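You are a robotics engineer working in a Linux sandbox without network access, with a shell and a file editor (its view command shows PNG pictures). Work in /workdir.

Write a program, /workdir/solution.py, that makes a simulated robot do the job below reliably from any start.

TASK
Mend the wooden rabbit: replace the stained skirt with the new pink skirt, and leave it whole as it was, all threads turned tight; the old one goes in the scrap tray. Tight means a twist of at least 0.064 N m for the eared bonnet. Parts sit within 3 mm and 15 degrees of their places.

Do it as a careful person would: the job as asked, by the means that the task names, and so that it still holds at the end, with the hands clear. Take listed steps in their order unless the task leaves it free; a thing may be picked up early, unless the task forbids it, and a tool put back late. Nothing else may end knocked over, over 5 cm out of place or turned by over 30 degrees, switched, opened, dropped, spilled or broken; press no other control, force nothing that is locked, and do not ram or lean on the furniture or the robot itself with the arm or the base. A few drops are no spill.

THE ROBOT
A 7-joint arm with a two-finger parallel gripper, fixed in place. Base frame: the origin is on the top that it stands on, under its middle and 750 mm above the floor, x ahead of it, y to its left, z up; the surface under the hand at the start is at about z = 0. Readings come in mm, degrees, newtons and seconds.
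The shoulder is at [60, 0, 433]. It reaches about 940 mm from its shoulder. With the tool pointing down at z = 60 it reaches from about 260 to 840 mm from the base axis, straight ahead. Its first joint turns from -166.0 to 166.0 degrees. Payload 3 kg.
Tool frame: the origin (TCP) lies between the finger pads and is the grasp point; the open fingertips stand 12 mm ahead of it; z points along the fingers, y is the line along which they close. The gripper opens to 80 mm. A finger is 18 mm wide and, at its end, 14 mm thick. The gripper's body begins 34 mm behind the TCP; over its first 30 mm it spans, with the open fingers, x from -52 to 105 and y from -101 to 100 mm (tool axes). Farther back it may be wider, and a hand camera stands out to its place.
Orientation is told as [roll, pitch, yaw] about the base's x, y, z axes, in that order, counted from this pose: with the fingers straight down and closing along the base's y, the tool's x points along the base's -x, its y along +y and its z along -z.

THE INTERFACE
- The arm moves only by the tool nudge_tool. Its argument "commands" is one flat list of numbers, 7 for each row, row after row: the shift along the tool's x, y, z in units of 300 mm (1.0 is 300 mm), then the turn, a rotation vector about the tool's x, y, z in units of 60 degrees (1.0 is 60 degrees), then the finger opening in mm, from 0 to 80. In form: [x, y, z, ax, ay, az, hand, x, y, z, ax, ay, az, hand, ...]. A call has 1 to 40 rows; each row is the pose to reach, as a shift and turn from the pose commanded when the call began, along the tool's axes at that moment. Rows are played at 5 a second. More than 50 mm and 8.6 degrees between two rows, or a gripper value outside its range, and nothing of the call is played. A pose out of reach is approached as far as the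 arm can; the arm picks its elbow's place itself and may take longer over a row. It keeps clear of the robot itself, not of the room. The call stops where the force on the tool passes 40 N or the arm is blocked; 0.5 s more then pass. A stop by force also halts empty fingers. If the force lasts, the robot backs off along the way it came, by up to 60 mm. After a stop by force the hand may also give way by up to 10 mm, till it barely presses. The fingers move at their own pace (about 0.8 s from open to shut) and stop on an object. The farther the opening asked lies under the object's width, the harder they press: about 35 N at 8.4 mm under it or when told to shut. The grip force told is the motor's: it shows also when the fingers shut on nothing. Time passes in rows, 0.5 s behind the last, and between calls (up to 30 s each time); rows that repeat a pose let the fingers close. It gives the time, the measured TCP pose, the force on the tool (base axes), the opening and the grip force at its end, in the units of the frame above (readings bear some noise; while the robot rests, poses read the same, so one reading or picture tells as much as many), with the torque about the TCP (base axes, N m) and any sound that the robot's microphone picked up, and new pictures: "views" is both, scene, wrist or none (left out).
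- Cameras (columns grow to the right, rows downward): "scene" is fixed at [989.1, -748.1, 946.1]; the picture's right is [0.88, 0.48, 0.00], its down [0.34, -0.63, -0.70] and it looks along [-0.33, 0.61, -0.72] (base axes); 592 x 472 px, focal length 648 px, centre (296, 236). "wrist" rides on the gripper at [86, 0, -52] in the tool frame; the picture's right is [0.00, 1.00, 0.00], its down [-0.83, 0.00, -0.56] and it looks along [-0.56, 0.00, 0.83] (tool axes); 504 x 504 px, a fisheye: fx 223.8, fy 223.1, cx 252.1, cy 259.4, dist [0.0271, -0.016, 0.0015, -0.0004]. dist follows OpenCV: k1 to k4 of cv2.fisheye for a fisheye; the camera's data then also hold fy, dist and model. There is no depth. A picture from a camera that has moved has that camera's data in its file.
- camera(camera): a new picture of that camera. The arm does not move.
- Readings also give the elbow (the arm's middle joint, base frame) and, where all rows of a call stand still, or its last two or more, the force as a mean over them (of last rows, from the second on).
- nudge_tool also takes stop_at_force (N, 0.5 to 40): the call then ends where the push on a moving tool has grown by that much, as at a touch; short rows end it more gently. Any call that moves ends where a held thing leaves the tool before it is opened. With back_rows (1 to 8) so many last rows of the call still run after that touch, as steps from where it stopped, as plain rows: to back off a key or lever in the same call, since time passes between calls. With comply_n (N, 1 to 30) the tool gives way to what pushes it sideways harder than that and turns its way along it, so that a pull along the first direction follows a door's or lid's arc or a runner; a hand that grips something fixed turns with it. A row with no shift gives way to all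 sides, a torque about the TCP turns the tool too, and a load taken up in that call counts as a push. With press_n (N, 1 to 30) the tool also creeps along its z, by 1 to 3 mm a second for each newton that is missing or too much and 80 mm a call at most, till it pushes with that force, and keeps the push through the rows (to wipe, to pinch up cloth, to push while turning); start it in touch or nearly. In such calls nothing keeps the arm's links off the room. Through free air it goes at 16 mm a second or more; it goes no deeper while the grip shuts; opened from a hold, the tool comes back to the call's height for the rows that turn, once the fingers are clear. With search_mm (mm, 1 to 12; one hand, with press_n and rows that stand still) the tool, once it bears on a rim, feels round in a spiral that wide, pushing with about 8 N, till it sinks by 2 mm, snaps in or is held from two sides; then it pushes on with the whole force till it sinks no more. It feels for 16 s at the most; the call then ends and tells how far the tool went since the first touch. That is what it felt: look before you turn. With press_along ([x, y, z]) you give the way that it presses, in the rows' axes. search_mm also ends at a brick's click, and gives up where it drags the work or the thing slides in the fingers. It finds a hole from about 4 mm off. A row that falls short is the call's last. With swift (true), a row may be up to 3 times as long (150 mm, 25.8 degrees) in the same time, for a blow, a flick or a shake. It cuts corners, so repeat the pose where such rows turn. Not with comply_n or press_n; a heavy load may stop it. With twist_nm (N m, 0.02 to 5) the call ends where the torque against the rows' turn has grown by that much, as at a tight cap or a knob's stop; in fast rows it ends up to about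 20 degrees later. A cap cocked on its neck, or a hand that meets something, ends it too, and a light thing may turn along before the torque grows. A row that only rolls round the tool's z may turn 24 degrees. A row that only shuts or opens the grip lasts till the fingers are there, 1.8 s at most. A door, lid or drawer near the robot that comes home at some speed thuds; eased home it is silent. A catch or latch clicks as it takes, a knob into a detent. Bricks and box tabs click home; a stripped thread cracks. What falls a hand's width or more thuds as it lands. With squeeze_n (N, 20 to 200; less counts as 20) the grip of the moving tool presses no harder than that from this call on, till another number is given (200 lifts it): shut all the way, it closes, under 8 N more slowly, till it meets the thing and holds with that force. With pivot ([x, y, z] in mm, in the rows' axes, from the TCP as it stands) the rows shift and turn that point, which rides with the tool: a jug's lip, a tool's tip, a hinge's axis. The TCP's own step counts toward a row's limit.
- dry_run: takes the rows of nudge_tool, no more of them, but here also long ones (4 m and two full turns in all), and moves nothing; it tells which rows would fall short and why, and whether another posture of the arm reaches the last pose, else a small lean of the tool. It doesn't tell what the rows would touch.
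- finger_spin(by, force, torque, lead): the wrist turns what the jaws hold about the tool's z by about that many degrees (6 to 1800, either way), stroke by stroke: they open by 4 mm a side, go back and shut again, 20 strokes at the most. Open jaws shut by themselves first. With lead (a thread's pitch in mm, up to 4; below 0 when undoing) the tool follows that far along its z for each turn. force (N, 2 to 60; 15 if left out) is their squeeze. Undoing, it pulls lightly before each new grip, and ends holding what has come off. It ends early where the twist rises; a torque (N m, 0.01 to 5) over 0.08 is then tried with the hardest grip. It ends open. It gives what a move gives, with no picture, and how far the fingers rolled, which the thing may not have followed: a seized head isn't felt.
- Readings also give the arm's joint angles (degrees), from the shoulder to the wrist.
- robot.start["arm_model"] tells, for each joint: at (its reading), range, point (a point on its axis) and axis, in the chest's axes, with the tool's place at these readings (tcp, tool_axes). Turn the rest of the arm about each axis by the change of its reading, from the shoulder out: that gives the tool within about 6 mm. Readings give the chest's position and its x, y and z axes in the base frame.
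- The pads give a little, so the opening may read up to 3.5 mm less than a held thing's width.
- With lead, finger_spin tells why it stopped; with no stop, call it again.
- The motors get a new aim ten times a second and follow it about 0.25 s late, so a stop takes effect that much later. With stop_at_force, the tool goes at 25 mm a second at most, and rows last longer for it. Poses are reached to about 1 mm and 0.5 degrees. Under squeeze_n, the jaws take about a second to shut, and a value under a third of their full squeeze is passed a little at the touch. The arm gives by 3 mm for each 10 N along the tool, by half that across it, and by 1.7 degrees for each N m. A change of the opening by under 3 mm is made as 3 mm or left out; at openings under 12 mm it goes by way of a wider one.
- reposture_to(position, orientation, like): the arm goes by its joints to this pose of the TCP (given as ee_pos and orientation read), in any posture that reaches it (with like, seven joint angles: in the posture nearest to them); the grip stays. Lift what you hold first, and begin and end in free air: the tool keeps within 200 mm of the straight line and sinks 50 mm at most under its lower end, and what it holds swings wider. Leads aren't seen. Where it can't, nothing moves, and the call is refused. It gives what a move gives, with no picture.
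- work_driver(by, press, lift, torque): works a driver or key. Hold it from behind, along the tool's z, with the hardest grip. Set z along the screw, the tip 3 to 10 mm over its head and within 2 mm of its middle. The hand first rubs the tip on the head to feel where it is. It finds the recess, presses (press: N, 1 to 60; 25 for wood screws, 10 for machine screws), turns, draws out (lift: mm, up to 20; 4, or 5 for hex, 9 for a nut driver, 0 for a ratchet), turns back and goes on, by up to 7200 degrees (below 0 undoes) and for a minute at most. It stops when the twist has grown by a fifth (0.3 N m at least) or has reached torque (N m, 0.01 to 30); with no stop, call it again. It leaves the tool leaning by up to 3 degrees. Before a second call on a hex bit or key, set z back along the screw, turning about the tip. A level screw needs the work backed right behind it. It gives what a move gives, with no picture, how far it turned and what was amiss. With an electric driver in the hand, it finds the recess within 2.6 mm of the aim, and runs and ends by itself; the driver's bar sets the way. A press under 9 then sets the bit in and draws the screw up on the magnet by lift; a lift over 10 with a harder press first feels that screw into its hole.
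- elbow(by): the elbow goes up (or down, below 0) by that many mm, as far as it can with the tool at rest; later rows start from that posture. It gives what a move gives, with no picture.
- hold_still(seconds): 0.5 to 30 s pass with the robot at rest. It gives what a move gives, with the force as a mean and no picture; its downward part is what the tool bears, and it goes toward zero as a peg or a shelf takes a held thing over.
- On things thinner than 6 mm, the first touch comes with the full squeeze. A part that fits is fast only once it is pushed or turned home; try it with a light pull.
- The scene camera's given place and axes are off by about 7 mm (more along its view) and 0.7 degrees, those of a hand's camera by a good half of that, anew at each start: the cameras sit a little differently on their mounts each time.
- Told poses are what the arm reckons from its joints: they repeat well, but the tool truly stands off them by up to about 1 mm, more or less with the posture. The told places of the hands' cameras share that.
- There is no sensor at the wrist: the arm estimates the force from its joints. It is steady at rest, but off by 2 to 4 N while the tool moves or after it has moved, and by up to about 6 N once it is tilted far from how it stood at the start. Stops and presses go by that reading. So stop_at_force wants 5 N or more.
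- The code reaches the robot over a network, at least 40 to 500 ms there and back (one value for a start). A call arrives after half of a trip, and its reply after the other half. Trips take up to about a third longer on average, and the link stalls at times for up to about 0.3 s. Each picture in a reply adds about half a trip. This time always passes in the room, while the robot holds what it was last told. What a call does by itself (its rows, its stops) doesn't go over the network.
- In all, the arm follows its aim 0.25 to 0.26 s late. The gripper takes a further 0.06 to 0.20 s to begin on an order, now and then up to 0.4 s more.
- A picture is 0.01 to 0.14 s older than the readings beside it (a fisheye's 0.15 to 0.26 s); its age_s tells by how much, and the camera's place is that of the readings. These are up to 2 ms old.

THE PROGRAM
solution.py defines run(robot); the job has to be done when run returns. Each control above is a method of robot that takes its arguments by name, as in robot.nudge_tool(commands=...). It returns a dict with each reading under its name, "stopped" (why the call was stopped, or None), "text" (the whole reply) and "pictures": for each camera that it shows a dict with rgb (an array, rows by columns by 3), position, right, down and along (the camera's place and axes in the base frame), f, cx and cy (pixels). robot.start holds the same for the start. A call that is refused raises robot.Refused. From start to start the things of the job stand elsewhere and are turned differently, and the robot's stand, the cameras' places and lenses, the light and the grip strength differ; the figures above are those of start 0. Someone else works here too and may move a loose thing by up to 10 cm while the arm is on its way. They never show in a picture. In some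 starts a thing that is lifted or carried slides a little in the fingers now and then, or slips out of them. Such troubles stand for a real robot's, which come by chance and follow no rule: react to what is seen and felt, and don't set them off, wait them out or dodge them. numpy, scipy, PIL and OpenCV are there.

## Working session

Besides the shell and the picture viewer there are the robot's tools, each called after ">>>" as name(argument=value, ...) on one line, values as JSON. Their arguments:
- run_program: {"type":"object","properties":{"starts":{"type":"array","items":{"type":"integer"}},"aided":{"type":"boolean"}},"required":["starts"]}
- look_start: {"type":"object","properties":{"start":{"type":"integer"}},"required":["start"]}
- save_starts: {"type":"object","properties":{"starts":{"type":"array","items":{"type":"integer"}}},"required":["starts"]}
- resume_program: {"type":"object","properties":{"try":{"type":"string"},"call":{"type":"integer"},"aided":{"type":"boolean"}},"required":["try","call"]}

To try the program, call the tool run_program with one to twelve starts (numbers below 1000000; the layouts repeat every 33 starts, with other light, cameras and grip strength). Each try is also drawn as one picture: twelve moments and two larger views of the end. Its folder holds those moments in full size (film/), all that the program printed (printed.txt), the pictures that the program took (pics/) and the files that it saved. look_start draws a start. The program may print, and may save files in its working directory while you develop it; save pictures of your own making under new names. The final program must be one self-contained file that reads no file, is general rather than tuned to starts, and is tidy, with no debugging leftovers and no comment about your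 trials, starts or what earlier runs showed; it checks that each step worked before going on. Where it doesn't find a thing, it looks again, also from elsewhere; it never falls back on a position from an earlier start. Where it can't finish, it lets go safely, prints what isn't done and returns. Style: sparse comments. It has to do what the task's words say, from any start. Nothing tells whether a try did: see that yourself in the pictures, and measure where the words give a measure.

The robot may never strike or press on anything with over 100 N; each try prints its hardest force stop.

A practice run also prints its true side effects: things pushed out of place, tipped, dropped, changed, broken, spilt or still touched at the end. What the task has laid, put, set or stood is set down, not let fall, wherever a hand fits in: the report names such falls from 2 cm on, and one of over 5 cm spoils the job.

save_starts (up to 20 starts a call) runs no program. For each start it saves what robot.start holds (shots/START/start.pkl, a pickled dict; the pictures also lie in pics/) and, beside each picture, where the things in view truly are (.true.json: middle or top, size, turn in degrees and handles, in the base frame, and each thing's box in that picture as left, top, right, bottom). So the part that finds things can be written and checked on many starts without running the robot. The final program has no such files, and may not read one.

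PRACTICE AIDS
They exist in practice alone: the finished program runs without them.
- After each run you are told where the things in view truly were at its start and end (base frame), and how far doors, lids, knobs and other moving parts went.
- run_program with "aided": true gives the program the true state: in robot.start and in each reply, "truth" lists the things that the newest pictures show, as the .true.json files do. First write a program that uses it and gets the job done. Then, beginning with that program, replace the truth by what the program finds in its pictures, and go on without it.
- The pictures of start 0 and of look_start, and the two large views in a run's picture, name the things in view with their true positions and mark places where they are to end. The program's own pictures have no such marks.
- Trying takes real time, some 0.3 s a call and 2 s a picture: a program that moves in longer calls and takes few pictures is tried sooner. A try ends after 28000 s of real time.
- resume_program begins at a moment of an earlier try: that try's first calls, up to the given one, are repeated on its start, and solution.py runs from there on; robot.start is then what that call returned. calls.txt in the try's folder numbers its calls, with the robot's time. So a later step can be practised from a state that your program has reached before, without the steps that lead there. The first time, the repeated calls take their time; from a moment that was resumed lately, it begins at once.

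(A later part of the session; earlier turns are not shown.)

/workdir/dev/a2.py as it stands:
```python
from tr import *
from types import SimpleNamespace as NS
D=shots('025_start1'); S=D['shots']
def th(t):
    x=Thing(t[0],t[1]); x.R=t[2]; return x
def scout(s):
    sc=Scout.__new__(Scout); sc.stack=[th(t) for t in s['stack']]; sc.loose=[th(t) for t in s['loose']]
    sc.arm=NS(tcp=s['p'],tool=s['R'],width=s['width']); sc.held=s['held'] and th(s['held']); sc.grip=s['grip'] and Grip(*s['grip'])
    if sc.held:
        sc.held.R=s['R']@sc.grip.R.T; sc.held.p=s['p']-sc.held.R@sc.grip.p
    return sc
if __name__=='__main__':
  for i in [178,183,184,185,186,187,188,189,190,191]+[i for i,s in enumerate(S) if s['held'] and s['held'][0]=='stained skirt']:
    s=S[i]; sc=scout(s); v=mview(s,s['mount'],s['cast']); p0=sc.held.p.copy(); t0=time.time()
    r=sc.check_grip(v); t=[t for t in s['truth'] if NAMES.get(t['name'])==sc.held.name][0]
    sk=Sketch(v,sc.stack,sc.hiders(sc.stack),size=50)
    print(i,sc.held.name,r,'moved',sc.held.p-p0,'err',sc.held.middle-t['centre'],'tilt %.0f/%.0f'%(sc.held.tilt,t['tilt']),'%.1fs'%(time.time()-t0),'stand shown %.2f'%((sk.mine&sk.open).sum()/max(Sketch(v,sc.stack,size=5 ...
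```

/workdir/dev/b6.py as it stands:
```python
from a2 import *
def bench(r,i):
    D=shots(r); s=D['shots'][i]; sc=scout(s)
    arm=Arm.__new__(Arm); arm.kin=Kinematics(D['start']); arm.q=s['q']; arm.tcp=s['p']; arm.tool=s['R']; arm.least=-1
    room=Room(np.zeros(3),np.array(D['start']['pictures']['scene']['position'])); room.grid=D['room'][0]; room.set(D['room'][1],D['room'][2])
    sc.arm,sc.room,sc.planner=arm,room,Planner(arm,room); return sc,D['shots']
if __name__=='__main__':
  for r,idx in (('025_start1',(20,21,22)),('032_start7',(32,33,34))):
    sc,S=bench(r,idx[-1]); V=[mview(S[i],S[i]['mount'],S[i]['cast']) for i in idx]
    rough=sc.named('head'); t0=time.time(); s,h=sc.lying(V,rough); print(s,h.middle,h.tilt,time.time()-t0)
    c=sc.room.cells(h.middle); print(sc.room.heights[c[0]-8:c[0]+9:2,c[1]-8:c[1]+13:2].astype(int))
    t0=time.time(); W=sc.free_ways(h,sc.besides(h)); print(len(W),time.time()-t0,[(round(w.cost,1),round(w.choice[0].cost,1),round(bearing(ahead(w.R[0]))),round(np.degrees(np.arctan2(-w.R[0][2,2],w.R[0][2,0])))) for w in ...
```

```bash
cd /workdir; cat src/20_arm.py; cat dev/tail.py dev/throw.py dev/seq.sh dev/lg.sh
```

```text
# ---------------------------------------------------------------- moving the arm

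CARRY = 10  # mm a row: a part is carried slowly


class Slip(Trouble):
    """The held part has left the fingers."""


class Bump(Trouble):
    """The arm has run into something."""


class OutOfReach(Trouble):
    """The arm has stopped short of a pose."""


class Arm:
    """Keeps the commanded pose (p, R) apart from the measured one (tcp, tool).

    An opening under `least` means that the held part is gone."""

    def __init__(self, robot):
        self.robot, self.kin = robot, Kinematics(robot.start)
        self.opening, self.least, self.mount = 80, -1, np.zeros(6)
        self.cast = colour_cast(robot.start["pictures"]["wrist"])
        self.read(robot.start)
        self.sync()

    @property
    def loaded(self):
        return self.least > 0

    def read(self, reply):
        self.reply, self.width = reply, reply["width"]
        self.q, self.tcp = np.array(reply["joint angles"]), np.array(reply["ee_pos"], float)
        self.tool = Rotation.from_euler("xyz", reply["orientation"], degrees=True).as_matrix() @ DOWN

    def sync(self):
        self.p, self.R = self.tcp, self.tool

    def rows(self, poses):
        rows = [[*self.R.T @ (p - self.p) / 300, *rotvec(self.R.T @ R) / 60, self.opening] for p, R in poses]
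        return np.ravel(rows).tolist()

    def follow(self, poses, **options):
        """Plays the poses; tells whether a touch ended them."""
        for i in range(0, len(poses), 40):
            chunk = poses[i:i + 40]
            self.read(self.robot.nudge_tool(commands=self.rows(chunk), **options))
            try:
                self.check()
            except Trouble as trouble:
                self.sync()
                if "stop_at_force" in options and isinstance(trouble, Bump):
                    return True
                raise
            self.p, self.R = chunk[-1]
        return False

    def line(self, p, R, step):
        shift, spin = p - self.p, rotvec(R @ self.R.T)
        count = int(np.ceil(max(np.linalg.norm(shift) / step, np.linalg.norm(spin) / 7, 1)))
        return [(self.p + shift * i / count, turn(spin * i / count) @ self.R) for i in range(1, count + 1)]

    def move(self, p, R=None, step=None, **options):
        return self.follow(self.line(p, self.R if R is None else R, step or (CARRY if self.loaded else 30)), **options)

    def feel(self, p, R=None, step=5, force=6, **options):
        """A guarded move; tells whether it met something."""
        return self.move(p, R, step, stop_at_force=force, **options)

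    def reach(self, p, R=None, force=7, **options):
        """A guarded move that has to get there. The force reading is noisy, so a stop counts only if it repeats."""
        for attempt in range(5):
            before = self.tcp
            if not self.feel(p, R, force=force, **options):
                return
            if attempt and np.linalg.norm(self.tcp - before) < 1.5:
                break
        raise Trouble("something is in the hand's way")

    def lower(self, p, slack=4):
        """Goes down until something bears, which should be no more than `slack` over p."""
        if self.p[2] > p[2] + slack + 2:
            self.reach(p + (slack + 2) * UP)
        for _ in range(6):
            before = self.tcp[2]
            if not self.feel(p - 20 * UP, step=1.5, force=5):
                raise Trouble("the part found nothing to stand on")
            if self.tcp[2] < p[2] + 2 or before - self.tcp[2] < 0.5:
                break
        if self.tcp[2] > p[2] + slack:
            raise Trouble("the part would not go down")

    def settle(self):
        """Takes out what the arm lags behind its command."""
        p, R = self.p, self.R
        self.move(2 * p - self.tcp, R @ self.tool.T @ R)
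        self.p, self.R = p, R

    def wiggle(self, p):
        """Rubs in small circles round p."""
        self.follow([(p + 1.2 * ray(heading), self.R) for heading in range(0, 540, 36)] + [(p, self.R)])

    def roll(self, angle, press=0, pitch=0, rate=8):
        """Turns about the upright, rising as on a thread and held down by `press` meanwhile."""
        angles = np.linspace(0, angle, int(np.ceil(abs(angle) / rate)) + 1)
        poses = [(self.p + pitch * a / 360 * UP, turn(a * UP) @ self.R) for a in angles]
        self.follow([(p - press * UP, R) for p, R in poses] + poses[-1:])

    def fingers(self, opening, squeeze=200):
        self.opening = opening
        self.follow([(self.p, self.R)], squeeze_n=squeeze)

    def glide(self, q):
        """Takes the tool slowly along the way that it would go to the posture."""
        p, R = self.kin.forward(np.linspace(self.q, q, 41))[:2]
        rows = (np.linalg.norm(np.diff(p, axis=0), axis=1).sum() / CARRY
                + np.linalg.norm(rotvec(R[1:] @ R[:-1].swapaxes(1, 2)), axis=1).sum() / 5)
        picks = np.linspace(40, 0, min(int(rows) + 1, 40), endpoint=False).astype(int)[::-1]
        self.read(self.robot.nudge_tool(commands=self.rows(zip(p[picks], R[picks]))))
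        self.sync()
        with suppress(OutOfReach):
            self.check()

    def reposture(self, q, longest=70):
        """Goes to a posture by the joints, in steps short enough to keep to the straight way between them."""
        longest = min(longest, 25) if self.loaded else longest
        begin, count = self.q, int((np.abs(q - self.q) / (1, 1, 1, 1, 1, 1, 2.5)).max() // longest) + 1
        for i in range(1, count + 1):
            like = begin + (q - begin) * i / count
            p, R = (value[0] for value in self.kin.forward(like[None])[:2])
            orientation = Rotation.from_matrix(R @ DOWN).as_euler("xyz", degrees=True)
            try:
                if self.loaded:
                    self.glide(like)
                self.read(self.robot.reposture_to(position=p.tolist(), orientation=orientation.tolist(), like=like.tolist()))
            except self.robot.Refused:
                if longest < 20:
                    raise
                return self.reposture(q, longest / 2)
            self.sync()
            self.check()

    def check(self):
        stopped = self.reply["stopped"]
        if "held thing" in (stopped or "") or self.width < self.least:
            raise Slip("the part slipped in the fingers")
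        if stopped:
            raise Bump(stopped)
        if "out of reach" in self.reply["text"]:
            raise OutOfReach("a pose was out of reach")

    def wait(self, seconds=0.5):
        self.read(self.robot.hold_still(seconds=seconds))

    def look(self):
        self.wait()
        self.check()
        return View(self.robot.camera(camera="wrist")["pictures"]["wrist"], self.cast, self.mount, self.width)


# ======== DEV ========
import pickle as _pk, sys as _sys, time as _time, traceback as _tb
np.set_printoptions(precision=1,suppress=True,linewidth=200)
_N={'rabbit stand':'stand','pink skirt':'pink skirt','stained skirt':'stained skirt','blue bodice':'bodice','ruff collar':'collar','wooden rabbit head':'head','eared bonnet':'bonnet'}
_LOG=open('log.txt','w'); _SHOTS=[]; _S={'truth':{}, 'job':None,'t':0}
def _log(*a): print('%5.0f'%_S['t'],*a,file=_LOG,flush=True)
def _note(reply):
    _S['t']=reply.get('time',_S['t'])
    if reply.get('pictures'):
        _S['truth']={}
        for t in reply.get('truth') or []:
            n=_N.get(t['name'])
            if n:
                f=t['yaw']-90; off={'bodice':4.0,'head':3.7}.get(n,0)
                _S['truth'][n]=(at(np.array(t['centre'])-off*ray(f)*(t['tilt']<15),t['foot_top_z'][0]),f,t['tilt'],np.array(t['centre']))
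def _err(th):
    t=_S['truth'].get(th.name)
    if not t: return '%s at %s f%.0f'%(th.name,th.p,th.facing)
    return '%s at %s err %s f %.0f df %.0f tilt %.0f/%.0f'%(th.name,np.round(th.p).astype(int),at(th.middle,th.p[2])-t[0] if t[2]<15 else th.middle-t[3],t[1],wrap(th.facing-t[1]),th.tilt,t[2])
class _Robot:
    def __init__(s,r): s.r=r; s.start=r.start; s.Refused=r.Refused; s.n=0
    def __getattr__(s,k):
        def f(**kw):
            try: r=getattr(s.r,k)(**kw)
            except s.r.Refused as e: s.n+=1; _log('    #%d REFUSED'%s.n,k,str(e)[:200],np.round(_S['job'].arm.q),np.round(kw.get('like',0))); raise
            s.n+=1; _note(r)
            extra=[l for l in r['text'].split('\n') if any(w in l for w in ('sound','out of reach','heard'))]
            if k in('nudge_tool','reposture_to'):
                _log('    #%d'%s.n,k[:5],len(kw.get('commands',[]))//7,'f%d'%kw['stop_at_force'] if 'stop_at_force' in kw else '',r['ee_pos'],'F',r['force'],'Tz',r['ft_torque'][2],'w',r['width'],np.round(r['joint angles']).astype(int),(r['stopped'] or '').replace('the force on the tool changed','FSTOP|').split('|')[0][:70],*extra)
            if k=='camera':
                j=_S['job']; _SHOTS.append(dict(n=s.n,p=j.arm.tcp,R=j.arm.tool,q=j.arm.q,width=j.arm.width,pictures=r['pictures'],truth=r.get('truth'),mount=j.arm.mount.copy(),cast=j.arm.cast,stack=[t.copy() for t in j.stack],loose=[t.copy() for t in j.loose],held=j.held and j.held.copy(),grip=j.grip))
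                _log('    #%d picture %d'%(s.n,len(_SHOTS)-1))
            return r
        return f
_match=Scout.match
def _match2(self,views,group,play,*a,**k):
    sc,tr=_match(self,views,group,play,*a,**k)
    if not _S.get('quiet'): _log('  match%d %.2f mv %s'%(len(views),sc,tr[0].p-group[0].p),_err(tr[0]))
    _S['best']=max(_S.get('best',0),sc)
    return sc,tr
def _quiet(name,tell):
    f=getattr(Scout,name)
    def g(self,*a,**k):
        old=_S.get('quiet'); _S['quiet']=True; _S['best']=0; c=_time.process_time()
        try: r=f(self,*a,**k)
        finally: _S['quiet']=old
        _log('  %s %.2f %.0fs'%(name,_S['best'],_time.process_time()-c),_err(tell(self,r,a))); return r
    setattr(Scout,name,g)
_quiet('check_grip',lambda s,r,a:s.held); _quiet('lying',lambda s,r,a:r[1]); _quiet('seated',lambda s,r,a:r[1]); _quiet('locate',lambda s,r,a:a[0][0])
Scout.match=_match2
_search=search
def search(views,group,*a,**k):
    r=_search(views,group,*a,**k); _log('  search %.2f'%r,_err(group[0])); return r
def _wrap(cls,name):
    f=getattr(cls,name)
    def g(self,*a,**k):
        _log(name.upper(),*[x.name for x in a if isinstance(x,Thing)],'held' if self.held else '',self.held.name if self.held else '','cpu %.0f'%_time.process_time())
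        try: return f(self,*a,**k)
        except Trouble as e: _log('TROUBLE in',name,repr(e)); raise
    setattr(cls,name,g)
for _n in ('survey','take_off','park','scrap','fetch','put_on','recover','drag','thread','find','tighten','inspect','give_up'):
    if hasattr(Job,_n): _wrap(Job,_n)
_go=Scout.go
def _go2(self,ways):
    if not ways: _log('  no ways')
    w=_go(self,ways); _log('  went way %d of %d cost %.1f heading %.0f dip %.0f dq %s'%([x is w for x in ways].index(True),len(ways),w.cost,bearing(ahead(w.R[0])),np.degrees(np.arctan2(-w.R[0][2,2],w.R[0][2,0])),np.round(self.arm.q-w.q[0]).astype(int))); return w
Scout.go=_go2
_init=Job.__init__
def _init2(self,robot):
    _S['job']=self
    if _RESUME:
        D=_pk.load(open('/workdir/runs/%s/shots.pkl'%_RESUME[0],'rb')); now=robot.start; robot.start=_S['start']=D['start']; robot.n=_RESUME[1]
    _init(self,robot)
    if _RESUME:
        self.arm.read(now if 'joint angles' in now else robot.r.hold_still(seconds=0.5)); _unpack(self,D,_RESUME[1])
Job.__init__=_init2
_run=run
def run(robot):
    _note(robot.start)
    try: _run(_Robot(robot))
    finally:
        j=_S['job']; _pk.dump(dict(shots=[{k:([(t.name,t.p,t.R) for t in v] if k in('stack','loose') else (v and (v.name,v.p,v.R)) if k=='held' else (v and (v.p,v.R)) if k=='grip' else v) for k,v in s.items()} for s in _SHOTS],room=(j.room.grid,j.room.heights,j.room.inland>0),start=_S.get('start',robot.start),states=_STATES),open('shots.pkl','wb'))
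        _log('END cpu %.0f'%_time.process_time())
STEPS=90
_STATES=[]; _RESUME=None; _HOOK=None
_FLAGS=('turns','upset','fit_grip','scrapped','tight','unchecked')
def _pack(j):
    t=lambda x:(x.name,x.p.copy(),x.R.copy())
    return dict(n=j.robot.n,stack=[t(x) for x in j.stack],loose=[t(x) for x in j.loose],held=j.held and t(j.held),grip=j.grip and (j.grip.p,j.grip.R),
        lost=[t(x) for x in j.lost],wrong=j.wrong and j.wrong.name,flags={k:getattr(j,k) for k in _FLAGS},arm=(j.arm.opening,j.arm.least,j.arm.mount.copy(),j.arm.p,j.arm.R))
def _unpack(j,D,n):
    s=[s for s in D['states'] if s['n']==n][0]; made={}
    def t(x):
        if x[0] not in made: made[x[0]]=Thing(x[0],x[1]); made[x[0]].R=x[2]
        return made[x[0]]
    j.stack=[t(x) for x in s['stack']]; j.loose=[t(x) for x in s['loose']]; j.held=s['held'] and t(s['held']); j.lost=[t(x) for x in s['lost']]
    j.grip=s['grip'] and Grip(*s['grip']); j.wrong=made.get(s['wrong']); j.__dict__.update(s['flags'])
    j.arm.opening,j.arm.least,j.arm.mount,j.arm.p,j.arm.R=s['arm']
    j.room.grid=D['room'][0]; j.room.set(D['room'][1],D['room'][2])
_step=Job.step
def _step2(self):
    _STATES.append(_pack(self)); _log('  step at call',self.robot.n)
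    if _HOOK:
        r=_HOOK(self)
        if r is not None: return r
    return _step(self)
Job.step=_step2
import os as _os
_START=int(_os.getcwd().split('start')[-1]) if 'start' in _os.getcwd() else -1
_CAP=2300
def _HOOK(j):
    if _S['t']>_CAP: _log('TIME CAP'); print('TIME CAP'); return False
    todo=_PLAN.get(_START,{})
    if j.held and not j.upset and not j.lost and j.fit_grip and j.held.name in todo and j.held.name==j.next_part():
        part=j.held; dip,height=todo.pop(part.name); arm=j.arm; _log('DROP',part.name,dip,height)
        pose=landing(part,j.grip,[dip])[1].shift(height*UP); others=j.besides(part)
        G=j.room.grid[::4,::4].reshape(-1,3); room=np.minimum(j.room.inland[j.room.cells(G)],np.min([t.footprint(G) for t in others],0)+20)
        G,room=G[np.argsort(-room)[:40]],np.sort(room)[::-1][:40]
        ways=[table_way(j.grip,pose.copy().shift(g,turn(h*UP)),-r/15) for g,r in zip(G,room) for h in range(0,360,30)]
        ways=j.planner.rank(ways,others,80,load=35,limit=150)
        if not ways: _log('DROP impossible'); return None
        way=j.go(ways); arm.reach(way.p[2]); arm.least=-1; arm.fingers(80); j.track(); j.lose(j.held); j.held=None; j.upset=True; return True
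#!/bin/bash
for r in "$@"; do echo "== $r"; grep -E "^ *[0-9]+ [A-Z]" /workdir/runs/$r/log.txt | sed 's/  */ /g; s/ cpu.*//; s/held //; s/Trouble(.//; s/TROUBLE in/!!/; s/the force on the tool passed its limit/FORCE/; s/ (the read.*//; s/stained skirt/old/; s/pink skirt/pink/' | grep -v "THREAD\|RECOVER" | cut -c1-48 | tr '\n' ';' | cut -c1-${N:-1100}; echo; done
#!/bin/bash
# lg.sh run t0 t1 [all]: the log between two times
awk -v a=$2 -v b=$3 '$1>=a && $1<=b' /workdir/runs/$1/log.txt | if [ -z "$4" ]; then grep -v "^ *[0-9]* *#[0-9]* \(nudge\|repos\|picture\)\|step at"; else cat; fi | sed 's/  */ /g; s/\[ /[/g; s/ \]/]/g' | cut -c1-150 | head -${N:-50}
```

```bash
cd /workdir; N=1500 dev/seq.sh 036_start15 036_start16 036_start9 036_start19 036_start1 036_start6; ls runs | tail -15; cat dev/pic.py | head -40; cat dev/map.py
```

```text
== 036_start15
 0 SURVEY; 64 FETCH pink; 64 DRAG pink; 64 !! drag the arm finds no clear way'); 64 !! fetch the arm finds no clear way'); 75 FETCH pink; 75 DRAG pink; 75 !! drag the arm finds no clear way'); 75 !! fetch the arm finds no clear way'); 82 FETCH pink; 82 DRAG pink; 82 !! drag the arm finds no clear way'); 82 !! fetch the arm finds no clear way'); 88 FETCH pink; 88 DRAG pink; 88 !! drag the arm finds no clear way'); 88 !! fetch the arm finds no clear way'); 94 TAKE_OFF bonnet; 203 PARK bonnet; 253 INSPECT; 274 TAKE_OFF head; 306 PARK head; 355 TAKE_OFF collar; 386 PARK collar; 424 TAKE_OFF bodice; 457 PARK bodice; 501 TAKE_OFF old; 536 SCRAP old; 573 FETCH pink; 573 DRAG pink; 583 !! drag the pink is not where it was'); 583 !! fetch the pink is not where it was'); 590 FIND pink; 629 FETCH pink; 629 DRAG pink; 644 !! drag the pink is not where it was'); 644 !! fetch the pink is not where it was'); 652 FIND pink; 691 FETCH pink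; 691 DRAG pink; 706 !! drag the pink is not where it was'); 706 !! fetch the pink is not where it was'); 713 FIND pink; 753 FETCH pink; 753 DRAG pink; 768 !! drag the pink is not where it was'); 768 !! fetch the pink is not where it was'); 775 FIND pink; 814 FETCH pink; 814 DRAG pink; 830 !! drag the pink is not where it was'); 830 !! fetch the pink is not where it was'); 838 FIND pink; 877 FETCH pink; 877 DRAG pink; 892 !! drag the pink is not where it was'); 892 !! fetch the pink is not where it was'); 892 GIVE_UP; 900 END;

== 036_start16
 0 SURVEY; 54 TAKE_OFF bonnet; 62 !! take_off the stand is not where it was'); 66 FIND stand; 78 TAKE_OFF bonnet; 171 PARK bonnet; 202 INSPECT; 220 TAKE_OFF head; 251 PARK head; 306 TAKE_OFF collar; 335 PARK collar; 361 !! park Bump('stopped in row 1: FORCE at 40; 373 FIND stand; 383 TAKE_OFF bodice; 410 PARK bodice; 449 TAKE_OFF old; 480 DROP old 115 40; 513 FIND old; 549 FETCH old; 576 PARK old; 626 FIND old; 655 FETCH old; 684 SCRAP old; 724 FETCH pink; 749 PUT_ON pink; 794 FETCH bodice; 814 !! fetch Slip('the part slipped in the fing; 823 PARK bodice; 874 FETCH bodice; 899 DROP bodice 115 25; 934 FIND bodice; 973 FETCH bodice; 1018 PARK bodice; 1056 FIND bodice; 1087 FETCH bodice; 1131 PUT_ON bodice; 1182 FETCH collar; 1206 PUT_ON collar; 1246 FETCH head; 1273 PUT_ON head; 1336 INSPECT; 1353 FETCH bonnet; 1378 PUT_ON bonnet; 1477 INSPECT; 1497 TIGHTEN; 1530 INSPECT; 1551 END;

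== 036_start9
 0 SURVEY; 62 TAKE_OFF bonnet; 174 PARK bonnet; 208 INSPECT; 227 TAKE_OFF head; 258 PARK head; 314 TAKE_OFF collar; 343 PARK collar; 378 TAKE_OFF bodice; 409 PARK bodice; 442 TAKE_OFF old; 476 SCRAP old; 508 FETCH pink; 536 PUT_ON pink; 576 FETCH bodice; 599 PUT_ON bodice; 642 FETCH collar; 661 !! fetch the fingers missed the collar'); 674 FIND collar; 706 FETCH collar; 734 PUT_ON collar; 777 FETCH head; 801 PUT_ON head; 869 INSPECT; 887 FETCH bonnet; 912 PUT_ON bonnet; 1018 INSPECT; 1042 TIGHTEN; 1076 INSPECT; 1097 END;

== 036_start19
 0 SURVEY; 58 TAKE_OFF bonnet; 156 PARK bonnet; 197 INSPECT; 215 TAKE_OFF head; 246 PARK head; 286 TAKE_OFF collar; 314 PARK collar; 339 TAKE_OFF bodice; 367 PARK bodice; 417 TAKE_OFF old; 450 SCRAP old; 503 FETCH pink; 509 !! fetch the pink is not where it was'); 514 FIND pink; 544 FETCH pink; 570 PUT_ON pink; 631 FETCH bodice; 652 !! fetch Slip('the part slipped in the fing; 661 FIND bodice; 686 FETCH bodice; 725 PARK bodice; 771 FIND bodice; 807 FETCH bodice; 847 PARK bodice; 891 FIND bodice; 923 FETCH bodice; 959 PARK bodice; 986 !! park Slip('the part slipped in the finge; 997 FIND bodice; 1032 FETCH bodice; 1071 PARK bodice; 1104 !! park the bodice is not where it was'); 1110 FIND bodice; 1138 FETCH bodice; 1170 !! fetch the fingers missed the bodice'); 1181 FIND bodice; 1208 FETCH bodice; 1244 PARK bodice; 1271 FETCH bodice; 1294 PUT_ON bodice; 1353 FETCH collar; 1376 PUT_ON collar; 1381 !! put_on Slip('the part slipped in the fi; 1385 FIND collar; 1416 FETCH collar; 1441 !! fetch Slip('the part slipped in the fin; 1447 FIND collar; 1476 FETCH collar; 1500 PUT_ON collar; 1531 FETCH head; 1556 PUT_ON head; 1604 INSPECT; 1621 FETCH bonnet; 1650 PUT_ON bonnet; 1750 INSPECT; 1769 TIGHTEN; 1801 INSPECT; 1821 END;

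== 036_start1
 0 SURVEY; 63 TAKE_OFF bonnet; 160 PARK bonnet; 192 INSPECT; 209 TAKE_OFF head; 236 PARK head; 273 TAKE_OFF collar; 301 PARK collar; 311 !! park Slip('the part slipped in the finge; 317 FIND collar; 350 TAKE_OFF bodice; 380 PARK bodice; 410 TAKE_OFF old; 438 !! take_off Slip('the part slipped in the f; 443 FIND old; 454 TAKE_OFF old; 487 SCRAP old; 525 FETCH pink; 549 PUT_ON pink; 609 FETCH bodice; 632 PUT_ON bodice; 672 FETCH collar; 696 PARK collar; 733 FETCH collar; 757 PUT_ON collar; 794 FETCH head; 820 PUT_ON head; 865 INSPECT; 883 FETCH bonnet; 906 PUT_ON bonnet; 1004 INSPECT; 1023 TIGHTEN; 1055 INSPECT; 1076 END;

== 036_start6
 0 SURVEY; 69 TAKE_OFF bonnet; 177 PARK bonnet; 211 INSPECT; 235 TAKE_OFF head; 270 PARK head; 310 TAKE_OFF collar; 342 PARK collar; 381 TAKE_OFF bodice; 415 PARK bodice; 471 TAKE_OFF old; 507 SCRAP old; 560 FETCH pink; 590 PUT_ON pink; 636 FETCH bodice; 657 !! fetch the fingers missed the bodice'); 668 FIND bodice; 713 FETCH bodice; 755 PARK bodice; 798 FETCH bodice; 821 !! fetch the fingers missed the bodice'); 833 FIND bodice; 872 FETCH bodice; 912 !! fetch the fingers missed the bodice'); 924 FIND bodice; 962 FETCH bodice; 1003 PARK bodice; 1039 !! park the bodice is not where it was'); 1047 FIND bodice; 1090 FETCH bodice; 1133 PARK bodice; 1162 FETCH bodice; 1185 !! fetch the fingers missed the bodice'); 1197 FIND bodice; 1238 FETCH bodice; 1280 PARK bodice; 1315 !! park the bodice is not where it was'); 1323 FIND bodice; 1366 FETCH bodice; 1406 PARK bodice; 1442 FETCH bodice; 1467 !! fetch the fingers missed the bodice'); 1479 FIND bodice; 1516 FETCH bodice; 1551 !! fetch Slip('the part slipped in the fin; 1561 PARK bodice; 1594 FETCH bodice; 1617 !! fetch the fingers missed the bodice'); 1628 FIND bodice; 1666 FETCH bodice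; 1707 PARK bodice; 1742 !! park the bodice is not where it was'); 1750 FIND bodice; 1792 FETCH bodice; 1837 PARK bodice; 1866 FETCH bodice; 1888 !! fetch the fingers missed the bodice'); 1900 FIND bodice; 1938 FETCH bodice; 1978 PARK bodice; 2013 FETCH bodice; 2037 !! fetch the fingers missed the bodice'); 2049 FIND bodice; 2088 FETCH bodice; 2128 PA

035_start30
035_start4
035_start8
036_start1
036_start10
036_start14
036_start15
036_start16
036_start17
036_start19
036_start3
036_start5
036_start6
036_start7
036_start9
from map import *
def pic(r,i,px=504): return cv2.resize(shots(r)['shots'][i]['pictures']['wrist']['rgb'][...,::-1],(px,px))
if __name__=='__main__':
    ims=[]
    for a in sys.argv[1:]:
        r,i=a.split(':')[:2]; r=r.replace('s','_start'); S=shots(r)['shots']
        ims.append(draw(r,int(i),px=504,q=S[int(i)]['q']) if a.endswith(':m') else pic(r,int(i)))
    while len(ims)>3 and len(ims)%3: ims.append(0*ims[0])
    out(np.vstack([np.hstack(ims[i:i+3]) for i in range(0,len(ims),3)]),'m')
from b6 import *
def draw(r,i,px=560,q=None,half=450):
    sc,S=bench(r,i); room=sc.room; c=room.grid[100,100]
    H=room.heights; im=np.zeros(H.shape+(3,),np.uint8); im[:]=(60,60,60); im[room.inland>0]=(90,140,190)
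    im[H>0]=np.clip(np.dstack([H*0+40,H*0+40,100+H*0.6])[H>0],0,255)
    k=px/H.shape[0]; im=cv2.resize(im,(px,px),interpolation=cv2.INTER_NEAREST)
    P=lambda p:(int(((p[1]-room.grid[0,0,1])/5+.5)*k),int(((p[0]-room.grid[0,0,0])/5+.5)*k))
    for t in sc.things:
        cv2.circle(im,P(t.middle),int(t.radius/5*k),(255,255,255),1); cv2.putText(im,t.name[:4],P(t.middle),0,0.35,(255,255,0),1)
    for t in S[i]['truth'] or []:
        if 'centre' in t: cv2.circle(im,P(t['centre']),2,(0,255,0),-1)
    cv2.circle(im,P((0,0)),int(125/5*k),(200,200,200),1)
    if q is not None:
        C,R=sc.arm.kin.spheres(np.array([q],float),76)
        for c,rad in zip(C[0],R):
            if c[2]-rad<130: cv2.circle(im,P(c),int(rad/5*k),(0,255,255),1)
    return im[::-1,::-1].copy()
if __name__=='__main__':
    out(np.hstack([draw('034_start8',55,q=[40,34,-34,139,70,58,0])]),'m')
```

```bash
cd /workdir; N=40 dev/lg.sh 036_start15 570 650; echo; N=30 dev/lg.sh 036_start16 335 375 all; echo; N=12 dev/lg.sh 036_start16 54 66 all
```

```text
 573 locate 1.24 0s stained skirt at [355 325 4] err [0.4 -0.6 0.] f -68 df -4 tilt 0/0
 573 FETCH pink skirt cpu 58
 573 DRAG pink skirt cpu 62
 580 went way 0 of 30 cost 5.2 heading -105 dip 65 dq [0 0 0 0 0 0 0]
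 583 TROUBLE in drag Trouble('the pink skirt is not where it was')
 583 TROUBLE in fetch Trouble('the pink skirt is not where it was')
 583 RECOVER cpu 63
 590 FIND pink skirt cpu 63
 592 went way 109 of 385 cost -3.7 heading -120 dip 60 dq [1 0 -1 0 0 0 0]
 597 went way 193 of 385 cost -5.5 heading 150 dip 40 dq [6 0 -6 0 0 0 0]
 601 went way 3 of 385 cost -4.8 heading -150 dip 55 dq [-6 0 6 0 1 0 -1]
 602 locate 1.50 0s stand at [267 188 0] err [-1.5 -0.2 0.] f -37 df -1 tilt 0/0
 602 seated 0.00 0s pink skirt at [267 188 22] err [121.5 -37.2 21.7] f -112 df 112 tilt 0/0
 606 went way 1 of 271 cost -3.5 heading -150 dip 55 dq [0 0 0 0 0 0 0]
 615 went way 170 of 271 cost -4.1 heading 120 dip 90 dq [-1 0 2 2 -6 0 7]
 622 went way 191 of 271 cost -4.2 heading -30 dip 105 dq [0 0 -1 0 1 0 -2]
 628 went way 163 of 271 cost -3.4 heading 60 dip 90 dq [-1 0 1 0 -1 0 1]
 629 lying 1.52 3s pink skirt at [145 225 0] err [-0.7 -0.5 0.] f -112 df 115 tilt 0/0
 629 FETCH pink skirt cpu 69
 629 DRAG pink skirt cpu 73
 642 went way 0 of 26 cost 6.1 heading -105 dip 65 dq [-6 0 6 0 -1 0 1]
 644 TROUBLE in drag Trouble('the pink skirt is not where it was')
 644 TROUBLE in fetch Trouble('the pink skirt is not where it was')
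 644 RECOVER cpu 73

 335 #177 nudge 7 [500.4, 16.4, 217.0] F [-1.0, 0.5, -1.3] Tz 0.25 w 42.6 [30 32 -33 114 22 86 -4] 
 335 step at call 177
 335 PARK held collar cpu 43
 336 #179 picture 32
 336 check_grip 1.47 0s collar at [500 16 203] err [-0.8 -0.5 1.2] f -79 df -2 tilt 1/0
 341 #180 nudge 13 [480.6, -26.0, 182.8] F [-0.6, 0.8, -0.9] Tz 0.03 w 42.6 [24 28 -36 127 40 72 1] 
 342 #181 repos 0 [480.8, -26.3, 182.4] F [0.6, 1.0, -0.9] Tz 0.12 w 42.6 [17 26 -29 128 37 70 4] 
 346 #182 nudge 15 [439.7, -84.4, 157.9] F [1.0, 1.2, -0.2] Tz 0.08 w 42.6 [12 22 -33 142 56 56 9] 
 347 #183 repos 0 [440.0, -84.3, 158.1] F [0.7, 0.8, -0.8] Tz 0.04 w 42.6 [7 21 -29 142 54 55 10] 
 349 #184 nudge 6 [406.7, -79.4, 149.5] F [-0.3, 0.0, -0.2] Tz -0.12 w 42.6 [6 20 -29 147 60 54 14] 
 350 #185 repos 0 [406.9, -79.6, 150.2] F [0.4, 0.4, -0.7] Tz -0.06 w 42.6 [3 19 -27 147 59 54 14] 
 350 went way 0 of 447 cost 2.7 heading 90 dip 51 dq [1 0 -1 0 0 0 0]
 351 #187 picture 33
 351 check_grip 1.48 0s collar at [406 -82 137] err [-0.7 -0.2 4.5] f -155 df -3 tilt 4/6
 352 #188 nudge 1 [406.9, -79.3, 150.1] F [0.4, 0.5, -0.1] Tz -0.04 w 42.6 [4 18 -27 148 59 52 14] 
 357 #189 nudge 25 f7 [406.5, -79.6, 25.4] F [-0.2, 0.9, 0.2] Tz 0.14 w 42.6 [-3 42 -17 136 75 50 -1] 
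 360 #190 nudge 20 f5 [407.4, -79.8, 15.1] F [-0.1, 0.6, 1.3] Tz 0.06 w 42.6 [-3 44 -17 135 76 50 -2] stopped in row 9: FSTOP
 361 #191 nudge 1 [406.7, -79.3, 15.4] F [-0.3, 0.2, 0.4] Tz -0.08 w 59.7 [-3 44 -17 135 76 50 -2] stopped in row 1: the force on the tool passed its 
 361 TROUBLE in park Bump('stopped in row 1: the force on the tool passed its limit at 40 N (the readings are from after the stop); the commanded pose
 361 step at call 191
 361 RECOVER cpu 45
 363 #193 nudge 1 [406.7, -79.4, 15.5] F [-0.2, 0.4, 0.4] Tz -0.08 w 65.7 [-3 44 -17 135 76 50 -2] 
 372 #194 nudge 40 f9 [406.8, -80.0, 212.1] F [-0.1, 0.7, -0.4] Tz -0.18 w 65.7 [3 5 -28 151 48 54 26] 
 373 #195 nudge 1 f9 [406.7, -79.9, 216.8] F [0.7, -0.9, -0.6] Tz -0.08 w 65.7 [3 4 -28 151 47 54 26] 
 373 step at call 195
 373 FIND stand cpu 45
 374 #196 repos 0 [432.9, -116.5, 336.7] F [0.3, -1.6, -1.6] Tz -0.04 w 65.7 [-14 -9 -16 144 30 67 43] 
 374 went way 14 of 630 cost -3.9 heading 90 dip 55 dq [1 0 -1 0 0 0 0]
 375 #198 picture 34

 54 #34 picture 10
 54 step at call 34
 54 TAKE_OFF bonnet cpu 22
 59 #35 repos 0 [459.5, 88.7, 216.9] F [0.4, -0.3, -0.8] Tz 0.17 w 80.2 [15 2 -3 155 0 23 -52] 
 59 went way 0 of 34 cost 1.7 heading -116 dip 90 dq [7 0 -7 0 1 0 -1]
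 60 #36 nudge 1 [458.7, 89.7, 216.8] F [0.7, -0.5, -0.6] Tz 0.16 w 50.2 [15 2 -2 155 0 23 -52] 
 62 #38 picture 11
 62 TROUBLE in take_off Trouble('the stand is not where it was')
 62 step at call 38
 62 RECOVER cpu 22
 64 #40 nudge 1 [458.7, 89.7, 216.8] F [0.4, -0.4, -0.4] Tz 0.15 w 66.1 [15 2 -2 155 0 23 -52] 
 66 #41 nudge 7 f9 [459.4, 89.6, 247.1] F [-0.9, -0.2, -0.9] Tz -0.02 w 66.1 [15 -3 -2 155 0 28 -51] 
```

```bash
cd /workdir; N=30 dev/lg.sh 036_start9 642 665 all; echo; N=40 dev/lg.sh 036_start19 503 545; echo;  N=22 dev/lg.sh 036_start1 672 700
```

```text
 642 #328 nudge 3 [644.1, -122.2, 217.3] F [1.3, 0.6, -1.0] Tz -0.05 w 72.0 [-29 29 7 117 67 51 46] 
 642 step at call 328
 642 FETCH collar cpu 50
 644 #329 repos 0 [576.1, -190.5, 142.7] F [1.3, 2.5, 1.1] Tz 0.15 w 72.0 [-21 36 -2 110 12 54 1] 
 646 #330 repos 0 [570.2, -322.1, 150.3] F [0.5, 2.8, 0.3] Tz 0.26 w 72.0 [-11 43 -13 103 -42 57 -44] 
 646 went way 0 of 153 cost 2.7 heading -127 dip 45 dq [0 0 0 0 0 0 0]
 647 #331 nudge 1 [570.1, -322.1, 150.2] F [0.5, 2.8, 0.3] Tz 0.26 w 66.0 [-11 43 -13 103 -42 57 -44] 
 648 #333 picture 52
 648 locate 1.78 0s collar at [570 -323 0] err [0.1 1.2 0.] f 19 df -1 tilt 0/0
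 650 #334 nudge 1 [569.6, -323.6, 150.2] F [0.7, 2.9, 0.7] Tz 0.19 w 66.0 [-11 43 -13 103 -42 57 -44] 
 654 #335 nudge 16 f7 [569.7, -323.5, 70.4] F [0.8, 3.9, 3.4] Tz 0.4 w 66.0 [-11 54 -13 97 -42 53 -40] 
 655 #337 picture 53
 655 locate 1.68 0s collar at [570 -323 0] err [-0.4 1.2 0.] f 19 df -1 tilt 0/0
 656 #338 nudge 1 [569.8, -323.5, 70.7] F [0.9, 3.8, 3.4] Tz 0.39 w 66.0 [-11 54 -13 97 -42 53 -40] 
 659 #339 nudge 11 f7 [569.3, -323.4, 18.3] F [1.2, 1.7, 3.3] Tz 0.35 w 66.0 [-12 61 -13 92 -42 51 -38] 
 660 #340 nudge 2 f5 [569.3, -323.3, 15.6] F [1.7, 2.1, 3.4] Tz 0.21 w 66.0 [-12 62 -13 92 -42 51 -38] 
 661 #341 nudge 1 [569.2, -323.3, 15.5] F [1.9, 2.0, 3.2] Tz 0.2 w 0.0 [-12 62 -13 92 -42 51 -38] 
 661 TROUBLE in fetch Trouble('the fingers missed the collar')
 661 step at call 341
 661 RECOVER cpu 50
 664 #343 nudge 1 [569.2, -323.3, 15.5] F [2.0, 2.0, 3.4] Tz 0.19 w 66.0 [-12 62 -13 92 -42 51 -38] 

 503 locate 1.52 0s stained skirt at [649 134 4] err [0.9 -0.8 -0.] f -138 df -0 tilt 0/0
 503 FETCH pink skirt cpu 50
 506 went way 0 of 46 cost 1.1 heading -67 dip 33 dq [0 0 0 0 0 0 0]
 509 TROUBLE in fetch Trouble('the pink skirt is not where it was')
 509 RECOVER cpu 51
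 514 FIND pink skirt cpu 51
 516 went way 10 of 567 cost -3.9 heading -60 dip 55 dq [3 0 -3 0 0 0 0]
 521 went way 344 of 567 cost -5.9 heading 120 dip 60 dq [-1 -1 2 0 -1 0 1]
 525 went way 262 of 567 cost -5.1 heading 180 dip 60 dq [-1 0 1 0 -1 0 0]
 526 locate 1.53 0s stand at [673 -12 0] err [1.5 0.4 0.] f 8 df -1 tilt 0/0
 526 seated 0.00 0s pink skirt at [674 -11 25] err [0.7 151.7 25.2] f -250 df -110 tilt 0/0
 529 went way 43 of 625 cost -3.9 heading 180 dip 60 dq [0 0 -1 0 1 0 0]
 533 went way 199 of 625 cost -6.0 heading -90 dip 90 dq [1 0 -1 0 1 0 -1]
 537 went way 149 of 625 cost -5.1 heading 0 dip 90 dq [0 0 0 0 -1 0 0]
 543 went way 395 of 625 cost -4.5 heading 180 dip 105 dq [-1 0 1 0 -2 -1 1]
 544 lying 1.58 3s pink skirt at [673 -164 0] err [-0. -0.7 0.] f -250 df -116 tilt 0/0
 544 FETCH pink skirt cpu 56

 672 FETCH collar cpu 61
 677 went way 0 of 62 cost 5.3 heading 142 dip 110 dq [-1 -1 1 0 -2 -1 1]
 679 locate 1.64 0s collar at [668 -4 0] err [-0.1 -0.8 0.] f -201 df -167 tilt 0/180
 684 locate 1.38 0s collar at [667 -4 0] err [-0.7 -0.7 0.] f -201 df -167 tilt 0/180
 696 PARK held collar cpu 62
 697 check_grip 1.25 3s collar at [670 -6 133] err [2. -1.9 0.1] f -201 df -167 tilt 1/180
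```

```bash
cd /workdir; N=14 dev/lg.sh 036_start15 576 584 all;  N=14 dev/lg.sh 036_start15 640 645 all; N=8 dev/lg.sh 036_start19 505 510 all; N=30 dev/lg.sh 036_start9 664 735 | cut -c1-110; cat dev/b6.py
```

```text
 580 #265 repos 0 [145.9, 227.5, 150.0] F [0.5, -0.6, 1.7] Tz -0.12 w 62.4 [34 6 34 166 -11 34 3] 
 580 went way 0 of 30 cost 5.2 heading -105 dip 65 dq [0 0 0 0 0 0 0]
 581 #266 nudge 1 [145.9, 227.3, 149.9] F [0.6, -0.8, 1.8] Tz -0.12 w 59.7 [34 6 34 166 -11 34 3] 
 583 #268 picture 42
 583 TROUBLE in drag Trouble('the pink skirt is not where it was')
 583 TROUBLE in fetch Trouble('the pink skirt is not where it was')
 583 step at call 268
 583 RECOVER cpu 63
 642 #298 repos 0 [146.0, 227.0, 150.4] F [0.0, 0.9, 3.2] Tz 0.07 w 65.5 [77 5 -7 166 -2 34 -2] 
 642 went way 0 of 26 cost 6.1 heading -105 dip 65 dq [-6 0 6 0 -1 0 1]
 643 #299 nudge 1 [146.0, 227.1, 150.3] F [0.1, 0.9, 3.2] Tz 0.08 w 59.7 [77 5 -7 166 -2 34 -2] 
 644 #301 picture 50
 644 TROUBLE in drag Trouble('the pink skirt is not where it was')
 644 TROUBLE in fetch Trouble('the pink skirt is not where it was')
 644 step at call 301
 644 RECOVER cpu 73
 505 #261 repos 0 [747.7, 7.7, 290.2] F [-1.2, 1.4, -1.4] Tz -0.12 w 63.4 [17 27 -15 111 -90 28 -56] 
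 506 #262 repos 0 [652.7, -220.6, 149.7] F [-0.6, 1.7, -2.0] Tz 0.14 w 63.4 [2 40 -17 114 -101 36 -29] 
 506 went way 0 of 46 cost 1.1 heading -67 dip 33 dq [0 0 0 0 0 0 0]
 508 #263 nudge 1 [653.5, -220.5, 149.8] F [-1.0, 1.5, -2.3] Tz 0.15 w 76.4 [2 40 -17 113 -101 36 -29] 
 509 #265 picture 42
 509 TROUBLE in fetch Trouble('the pink skirt is not where it was')
 509 step at call 265
 509 RECOVER cpu 51
 674 FIND collar cpu 50
 676 went way 9 of 635 cost -4.1 heading -150 dip 60 dq [1 0 -1 0 0 0 0]
 682 went way 408 of 635 cost -5.9 heading 30 dip 55 dq [7 0 -7 0 1 1 -1]
 686 went way 144 of 635 cost -5.1 heading 90 dip 90 dq [0 0 0 0 0 0 0]
 687 locate 1.41 0s stand at [679 -61 0] err [0.3 1. 0.] f 59 df 1 tilt 0/0
 687 seated 0.00 0s collar at [680 -61 110] err [140.5 198.8 109.9] f 22 df -21 tilt 0/0
 690 went way 3 of 252 cost -3.7 heading 60 dip 90 dq [0 0 0 0 0 0 0]
 692 went way 147 of 252 cost -3.9 heading 90 dip 105 dq [0 0 0 0 0 -1 -1]
 702 went way 159 of 252 cost -3.6 heading -30 dip 105 dq [1 -1 -1 0 1 0 -1]
 705 went way 135 of 252 cost -3.4 heading 0 dip 105 dq [2 -1 -2 0 2 -1 -1]
 706 lying 1.68 2s collar at [539 -259 0] err [-0.2 0.8 -0.] f 22 df -22 tilt 0/0
 706 FETCH collar cpu 55
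 714 went way 0 of 231 cost 1.8 heading -108 dip 45 dq [-1 0 1 0 0 0 0]
 716 locate 1.77 0s collar at [539 -259 0] err [-0.4 1.2 0.] f 22 df -22 tilt 0/0
 722 locate 1.66 0s collar at [538 -258 0] err [-0.5 1.6 0.] f 22 df -22 tilt 0/0
 734 PUT_ON held collar cpu 56
 735 check_grip 1.58 0s collar at [538 -259 136] err [-0.8 1.3 1.2] f 21 df -21 tilt 1/0
from a2 import *
def bench(r,i):
    D=shots(r); s=D['shots'][i]; sc=scout(s)
    arm=Arm.__new__(Arm); arm.kin=Kinematics(D['start']); arm.q=s['q']; arm.tcp=s['p']; arm.tool=s['R']; arm.least=-1
    room=Room(np.zeros(3),np.array(D['start']['pictures']['scene']['position'])); room.grid=D['room'][0]; room.set(D['room'][1],D['room'][2])
    sc.arm,sc.room,sc.planner=arm,room,Planner(arm,room); return sc,D['shots']
if __name__=='__main__':
  for r,idx in (('025_start1',(20,21,22)),('032_start7',(32,33,34))):
    sc,S=bench(r,idx[-1]); V=[mview(S[i],S[i]['mount'],S[i]['cast']) for i in idx]
    rough=sc.named('head'); t0=time.time(); s,h=sc.lying(V,rough); print(s,h.middle,h.tilt,time.time()-t0)
    c=sc.room.cells(h.middle); print(sc.room.heights[c[0]-8:c[0]+9:2,c[1]-8:c[1]+13:2].astype(int))
    t0=time.time(); W=sc.free_ways(h,sc.besides(h)); print(len(W),time.time()-t0,[(round(w.cost,1),round(w.choice[0].cost,1),round(bearing(ahead(w.R[0]))),round(np.degrees(np.arctan2(-w.R[0][2,2],w.R[0][2,0])))) for w in W[:4]])
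```

```bash
cd /workdir/dev; python pic.py 036s15:42:m 036s15:42 036s15:50; cat a2.py | head -40; cat ../src/17_fit.py | sed -n 1,140p
```

```text
from tr import *
from types import SimpleNamespace as NS
D=shots('025_start1'); S=D['shots']
def th(t):
    x=Thing(t[0],t[1]); x.R=t[2]; return x
def scout(s):
    sc=Scout.__new__(Scout); sc.stack=[th(t) for t in s['stack']]; sc.loose=[th(t) for t in s['loose']]
    sc.arm=NS(tcp=s['p'],tool=s['R'],width=s['width']); sc.held=s['held'] and th(s['held']); sc.grip=s['grip'] and Grip(*s['grip'])
    if sc.held:
        sc.held.R=s['R']@sc.grip.R.T; sc.held.p=s['p']-sc.held.R@sc.grip.p
    return sc
if __name__=='__main__':
  for i in [178,183,184,185,186,187,188,189,190,191]+[i for i,s in enumerate(S) if s['held'] and s['held'][0]=='stained skirt']:
    s=S[i]; sc=scout(s); v=mview(s,s['mount'],s['cast']); p0=sc.held.p.copy(); t0=time.time()
    r=sc.check_grip(v); t=[t for t in s['truth'] if NAMES.get(t['name'])==sc.held.name][0]
    sk=Sketch(v,sc.stack,sc.hiders(sc.stack),size=50)
    print(i,sc.held.name,r,'moved',sc.held.p-p0,'err',sc.held.middle-t['centre'],'tilt %.0f/%.0f'%(sc.held.tilt,t['tilt']),'%.1fs'%(time.time()-t0),'stand shown %.2f'%((sk.mine&sk.open).sum()/max(Sketch(v,sc.stack,size=50).mine.sum(),1)))


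# ---------------------------------------------------------------- matching shapes to pictures

MOUNT_PLAY = np.array([4, 4, 4, 0.5, 0.5, 0.5])


def hit(solid, origin, rays):
    """How far each ray goes to a solid x² + y² <= a + bz + cz², low <= z <= high."""
    _, centre, axes, (a, b, c), (low, high) = solid
    inverse = np.linalg.inv(axes)
    (ox, oy, oz), (dx, dy, dz) = inverse @ (origin - centre), inverse @ rays.T
    A, B = dx * dx + dy * dy - c * dz * dz, ox * dx + oy * dy - (c * oz + b / 2) * dz
    C = ox * ox + oy * oy - a - b * oz - c * oz * oz
    with np.errstate(invalid="ignore", divide="ignore"):
        side, cap = (-B - np.sqrt(B * B - A * C)) / A, (np.where(dz < 0, high, low) - oz) / dz
        z = oz + side * dz
        depth = np.where((A * cap + 2 * B) * cap + C <= 0, cap, np.where((z >= low) & (z <= high), side, np.inf))
    return np.where(depth > 0, depth, np.inf)


class Sketch:
    """How the things should look in a view; `others` only hide them."""

    def __init__(self, view, things, others=(), size=170):
        corners = view.project(np.vstack([thing.cage() for thing in things]))
        low, high = np.maximum(corners.min(0) - 5, 0), np.minimum(corners.max(0) + 5, view.rgb.shape[1::-1])
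        high = np.maximum(high, low + 5)
        self.step = np.sqrt(np.prod(high - low)) / size
        self.pixels = np.stack(np.meshgrid(*(np.arange(a, b, self.step) for a, b in zip(low, high))), -1)
        self.view, self.rays, self.middle = view, view.rays(self.pixels), things[0].middle
        self.depth = np.full(self.rays.shape[:2], np.inf)
        self.colour, self.owner, self.solid = np.full((3, *self.depth.shape), -1)
        for i, thing in enumerate([*things, *others]):
            sight = thing.middle - view.origin
            near = self.rays @ sight > np.sqrt(max(sight @ sight - thing.reach ** 2, 0))
            if near.any():
                origin, rays = (view.origin - thing.p) @ thing.R, self.rays[near] @ thing.R
                depths = np.array([hit(solid, origin, rays) for solid in thing.shape])
                front = depths.min(0) < self.depth[near]
                near[near] = front
                self.depth[near], self.owner[near] = depths.min(0)[front], i
                self.solid[near] = depths.argmin(0)[front]
                self.colour[near] = np.array([solid[0] for solid in thing.shape])[depths.argmin(0)[front]]
        self.open = lookup(view.open, self.pixels) > 0.99
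        self.mine = (self.owner >= 0) & (self.owner < len(things))

    def patches(self):
        """Sample points for each colour of the things, and for the table round them."""
        reach = np.linalg.norm(self.middle - self.view.origin) / self.view.focal[0] * self.step
        rim = (self.owner < 0) & (ndimage.distance_transform_edt(~self.mine) * reach < 9)
        depth = np.where(rim, self.view.origin[2] / np.maximum(-self.rays[..., 2], 0.1), self.depth)
        for colour in TONES:
            patch = rim if colour == TABLE else self.mine & (self.colour == colour)
            if patch.sum() > 4:
                points = self.view.origin + self.rays[patch] * depth[patch][:, None]
                yield colour, np.sqrt(len(points)), points[::len(points) // 70 + 1]

    def outline(self):
        """Points where a colour ends: their places, outward normals in the picture, and owners."""
        found, cross = [], cv2.getStructuringElement(cv2.MORPH_CROSS, (3, 3))
        for colour in np.unique(self.colour[self.mine]):
            patch = (self.colour == colour) & self.mine
            beside = cv2.erode(np.where(self.colour == colour, 1e6, np.minimum(self.depth, 1e5)), cross)
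            edge = patch & (beside < 1e6) & (beside > self.depth - 1.5) & self.open
            slope = np.gradient(cv2.GaussianBlur(patch.astype(np.float32), (0, 0), 1.5))
            normal = -unit(np.stack(slope[::-1], -1)[edge])
            pixels = self.pixels[edge] + normal * np.abs(normal).max(1, keepdims=True) * self.step / 2
            places = self.view.origin + self.view.rays(pixels) * self.depth[edge][:, None]
            found.append((places, normal, self.owner[edge]))
        return [np.concatenate(column) for column in zip(*found)] or [np.zeros((0, 3)), np.zeros((0, 2)), np.zeros(0, int)]


def nearest_edges(view, pixels, normals, window):
    """For each pixel, how far along its normal the picture has an edge, and how clear that is."""
    steps = np.arange(-window - 1, window + 1.01, 0.5)
    lines = pixels[:, None] + steps[:, None] * normals[:, None]
    profile = sum(lookup(view.contrast, lines + s * normals[:, None, ::-1] * (1, -1), cv2.INTER_CUBIC) for s in (-1, 0, 1)) / 3
    slope = np.linalg.norm(profile[:, 2:] - profile[:, :-2], axis=-1)
    before, middle, after = slope[:, :-2], slope[:, 1:-1], slope[:, 2:]
    peaks = middle * (middle >= before) * (middle > after)
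    best = np.arange(len(pixels)), (peaks * np.exp(-(steps[2:-2] / window) ** 2)).argmax(1)
    fine = (after[best] - before[best]) / np.maximum(4 * (2 * middle[best] - before[best] - after[best]), 1e-6)
    return steps[2:-2][best[1]] + np.clip(fine, -0.25, 0.25), np.clip(peaks[best] / 12 - 0.2, 0, 1)


def fit(views, groups, play, others=(), mount=None, windows=(5, 3, 2), frame=np.eye(3)):
    """Moves each group of things, as one body, until its outline lies on the edges in the views.

    `play` is how freely a group may shift and turn along the frame's axes. A given camera mount is corrected too.
    Tells for each group which share of its outline was found."""
    things = [thing for group in groups for thing in group]
    member = np.repeat(np.arange(len(groups)), [len(group) for group in groups])
    spread = np.r_[np.tile(play, len(groups)), MOUNT_PLAY * (mount is not None)].reshape(-1, 6)
    free, total = spread > 0, np.zeros_like(spread)
    for window in windows:
        pivots = np.array([group[0].middle for group in groups])
        marks = []
        for view in views:
            for i, group in enumerate(groups):
                places, normals, _ = Sketch(view, group, [*others, *(t for t, k in zip(things, member) if k != i)]).outline()
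                if len(places):
                    pixels = view.project(places)
                    offsets, weights = nearest_edges(view, pixels, normals, window)
                    marks.append((view, i, places - pivots[i], normals, (pixels * normals).sum(1) + offsets, weights))
        if not marks:
            return np.zeros(len(groups))

        def misses(x):
            change = np.zeros_like(spread)
            change[free] = x * spread[free]
            change[:-1] = (change[:-1].reshape(-1, 3) @ frame.T).reshape(-1, 6)
            return change, [
                (view.project(arms @ turn(change[i, 3:]).T + pivots[i] + change[i, :3], change[-1]) * normals).sum(1) - goal
                for view, i, arms, normals, goal, _ in marks]

        weights = np.concatenate([mark[-1] for mark in marks])
        x = np.zeros(free.sum())
        errors = np.concatenate(misses(x)[1])
        J = np.stack([np.concatenate(misses(0.01 * e)[1]) - errors for e in np.eye(len(x))], 1) / 0.01
        for scale in np.array([1, 0.5, 0.25, 0.2, 0.2]) * window:
            Jw = J.T * weights / (1 + ((errors + J @ x) / scale) ** 2) ** 2 / 4
            x = -np.linalg.solve(Jw @ J + np.eye(len(x)), Jw @ errors + total[free])
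        total[free] += x
        change, errors = misses(x)
        for thing, i in zip(things, member):
            thing.shift(change[i, :3], turn(change[i, 3:]), pivots[i])
        if mount is not None:
            mount += change[-1]
            for view in views:
                view.remount(mount)
    hits = [[(np.abs(e) < 1) & (mark[-1] > 0.2) for e, mark in zip(errors, marks) if mark[1] == i] for i in range(len(groups))]
    return np.array([np.concatenate(h).mean() if h else 0 for h in hits])


def resemblance(views, group, others=(), shifts=np.zeros((1, 3)), rim=True, bulk=0):
    """How well the colours in the views agree with the group, for each shift of it; 0 to 1.

    With `bulk`, any colour but the table's counts that much for the group."""
    score, seen, full = np.zeros(len(shifts)), np.zeros(len(shifts)), 1e-6
```

View /workdir/dev/view/m.png

```text
The path /workdir/dev/view/m.png does not exist. Please provide a valid path.
```

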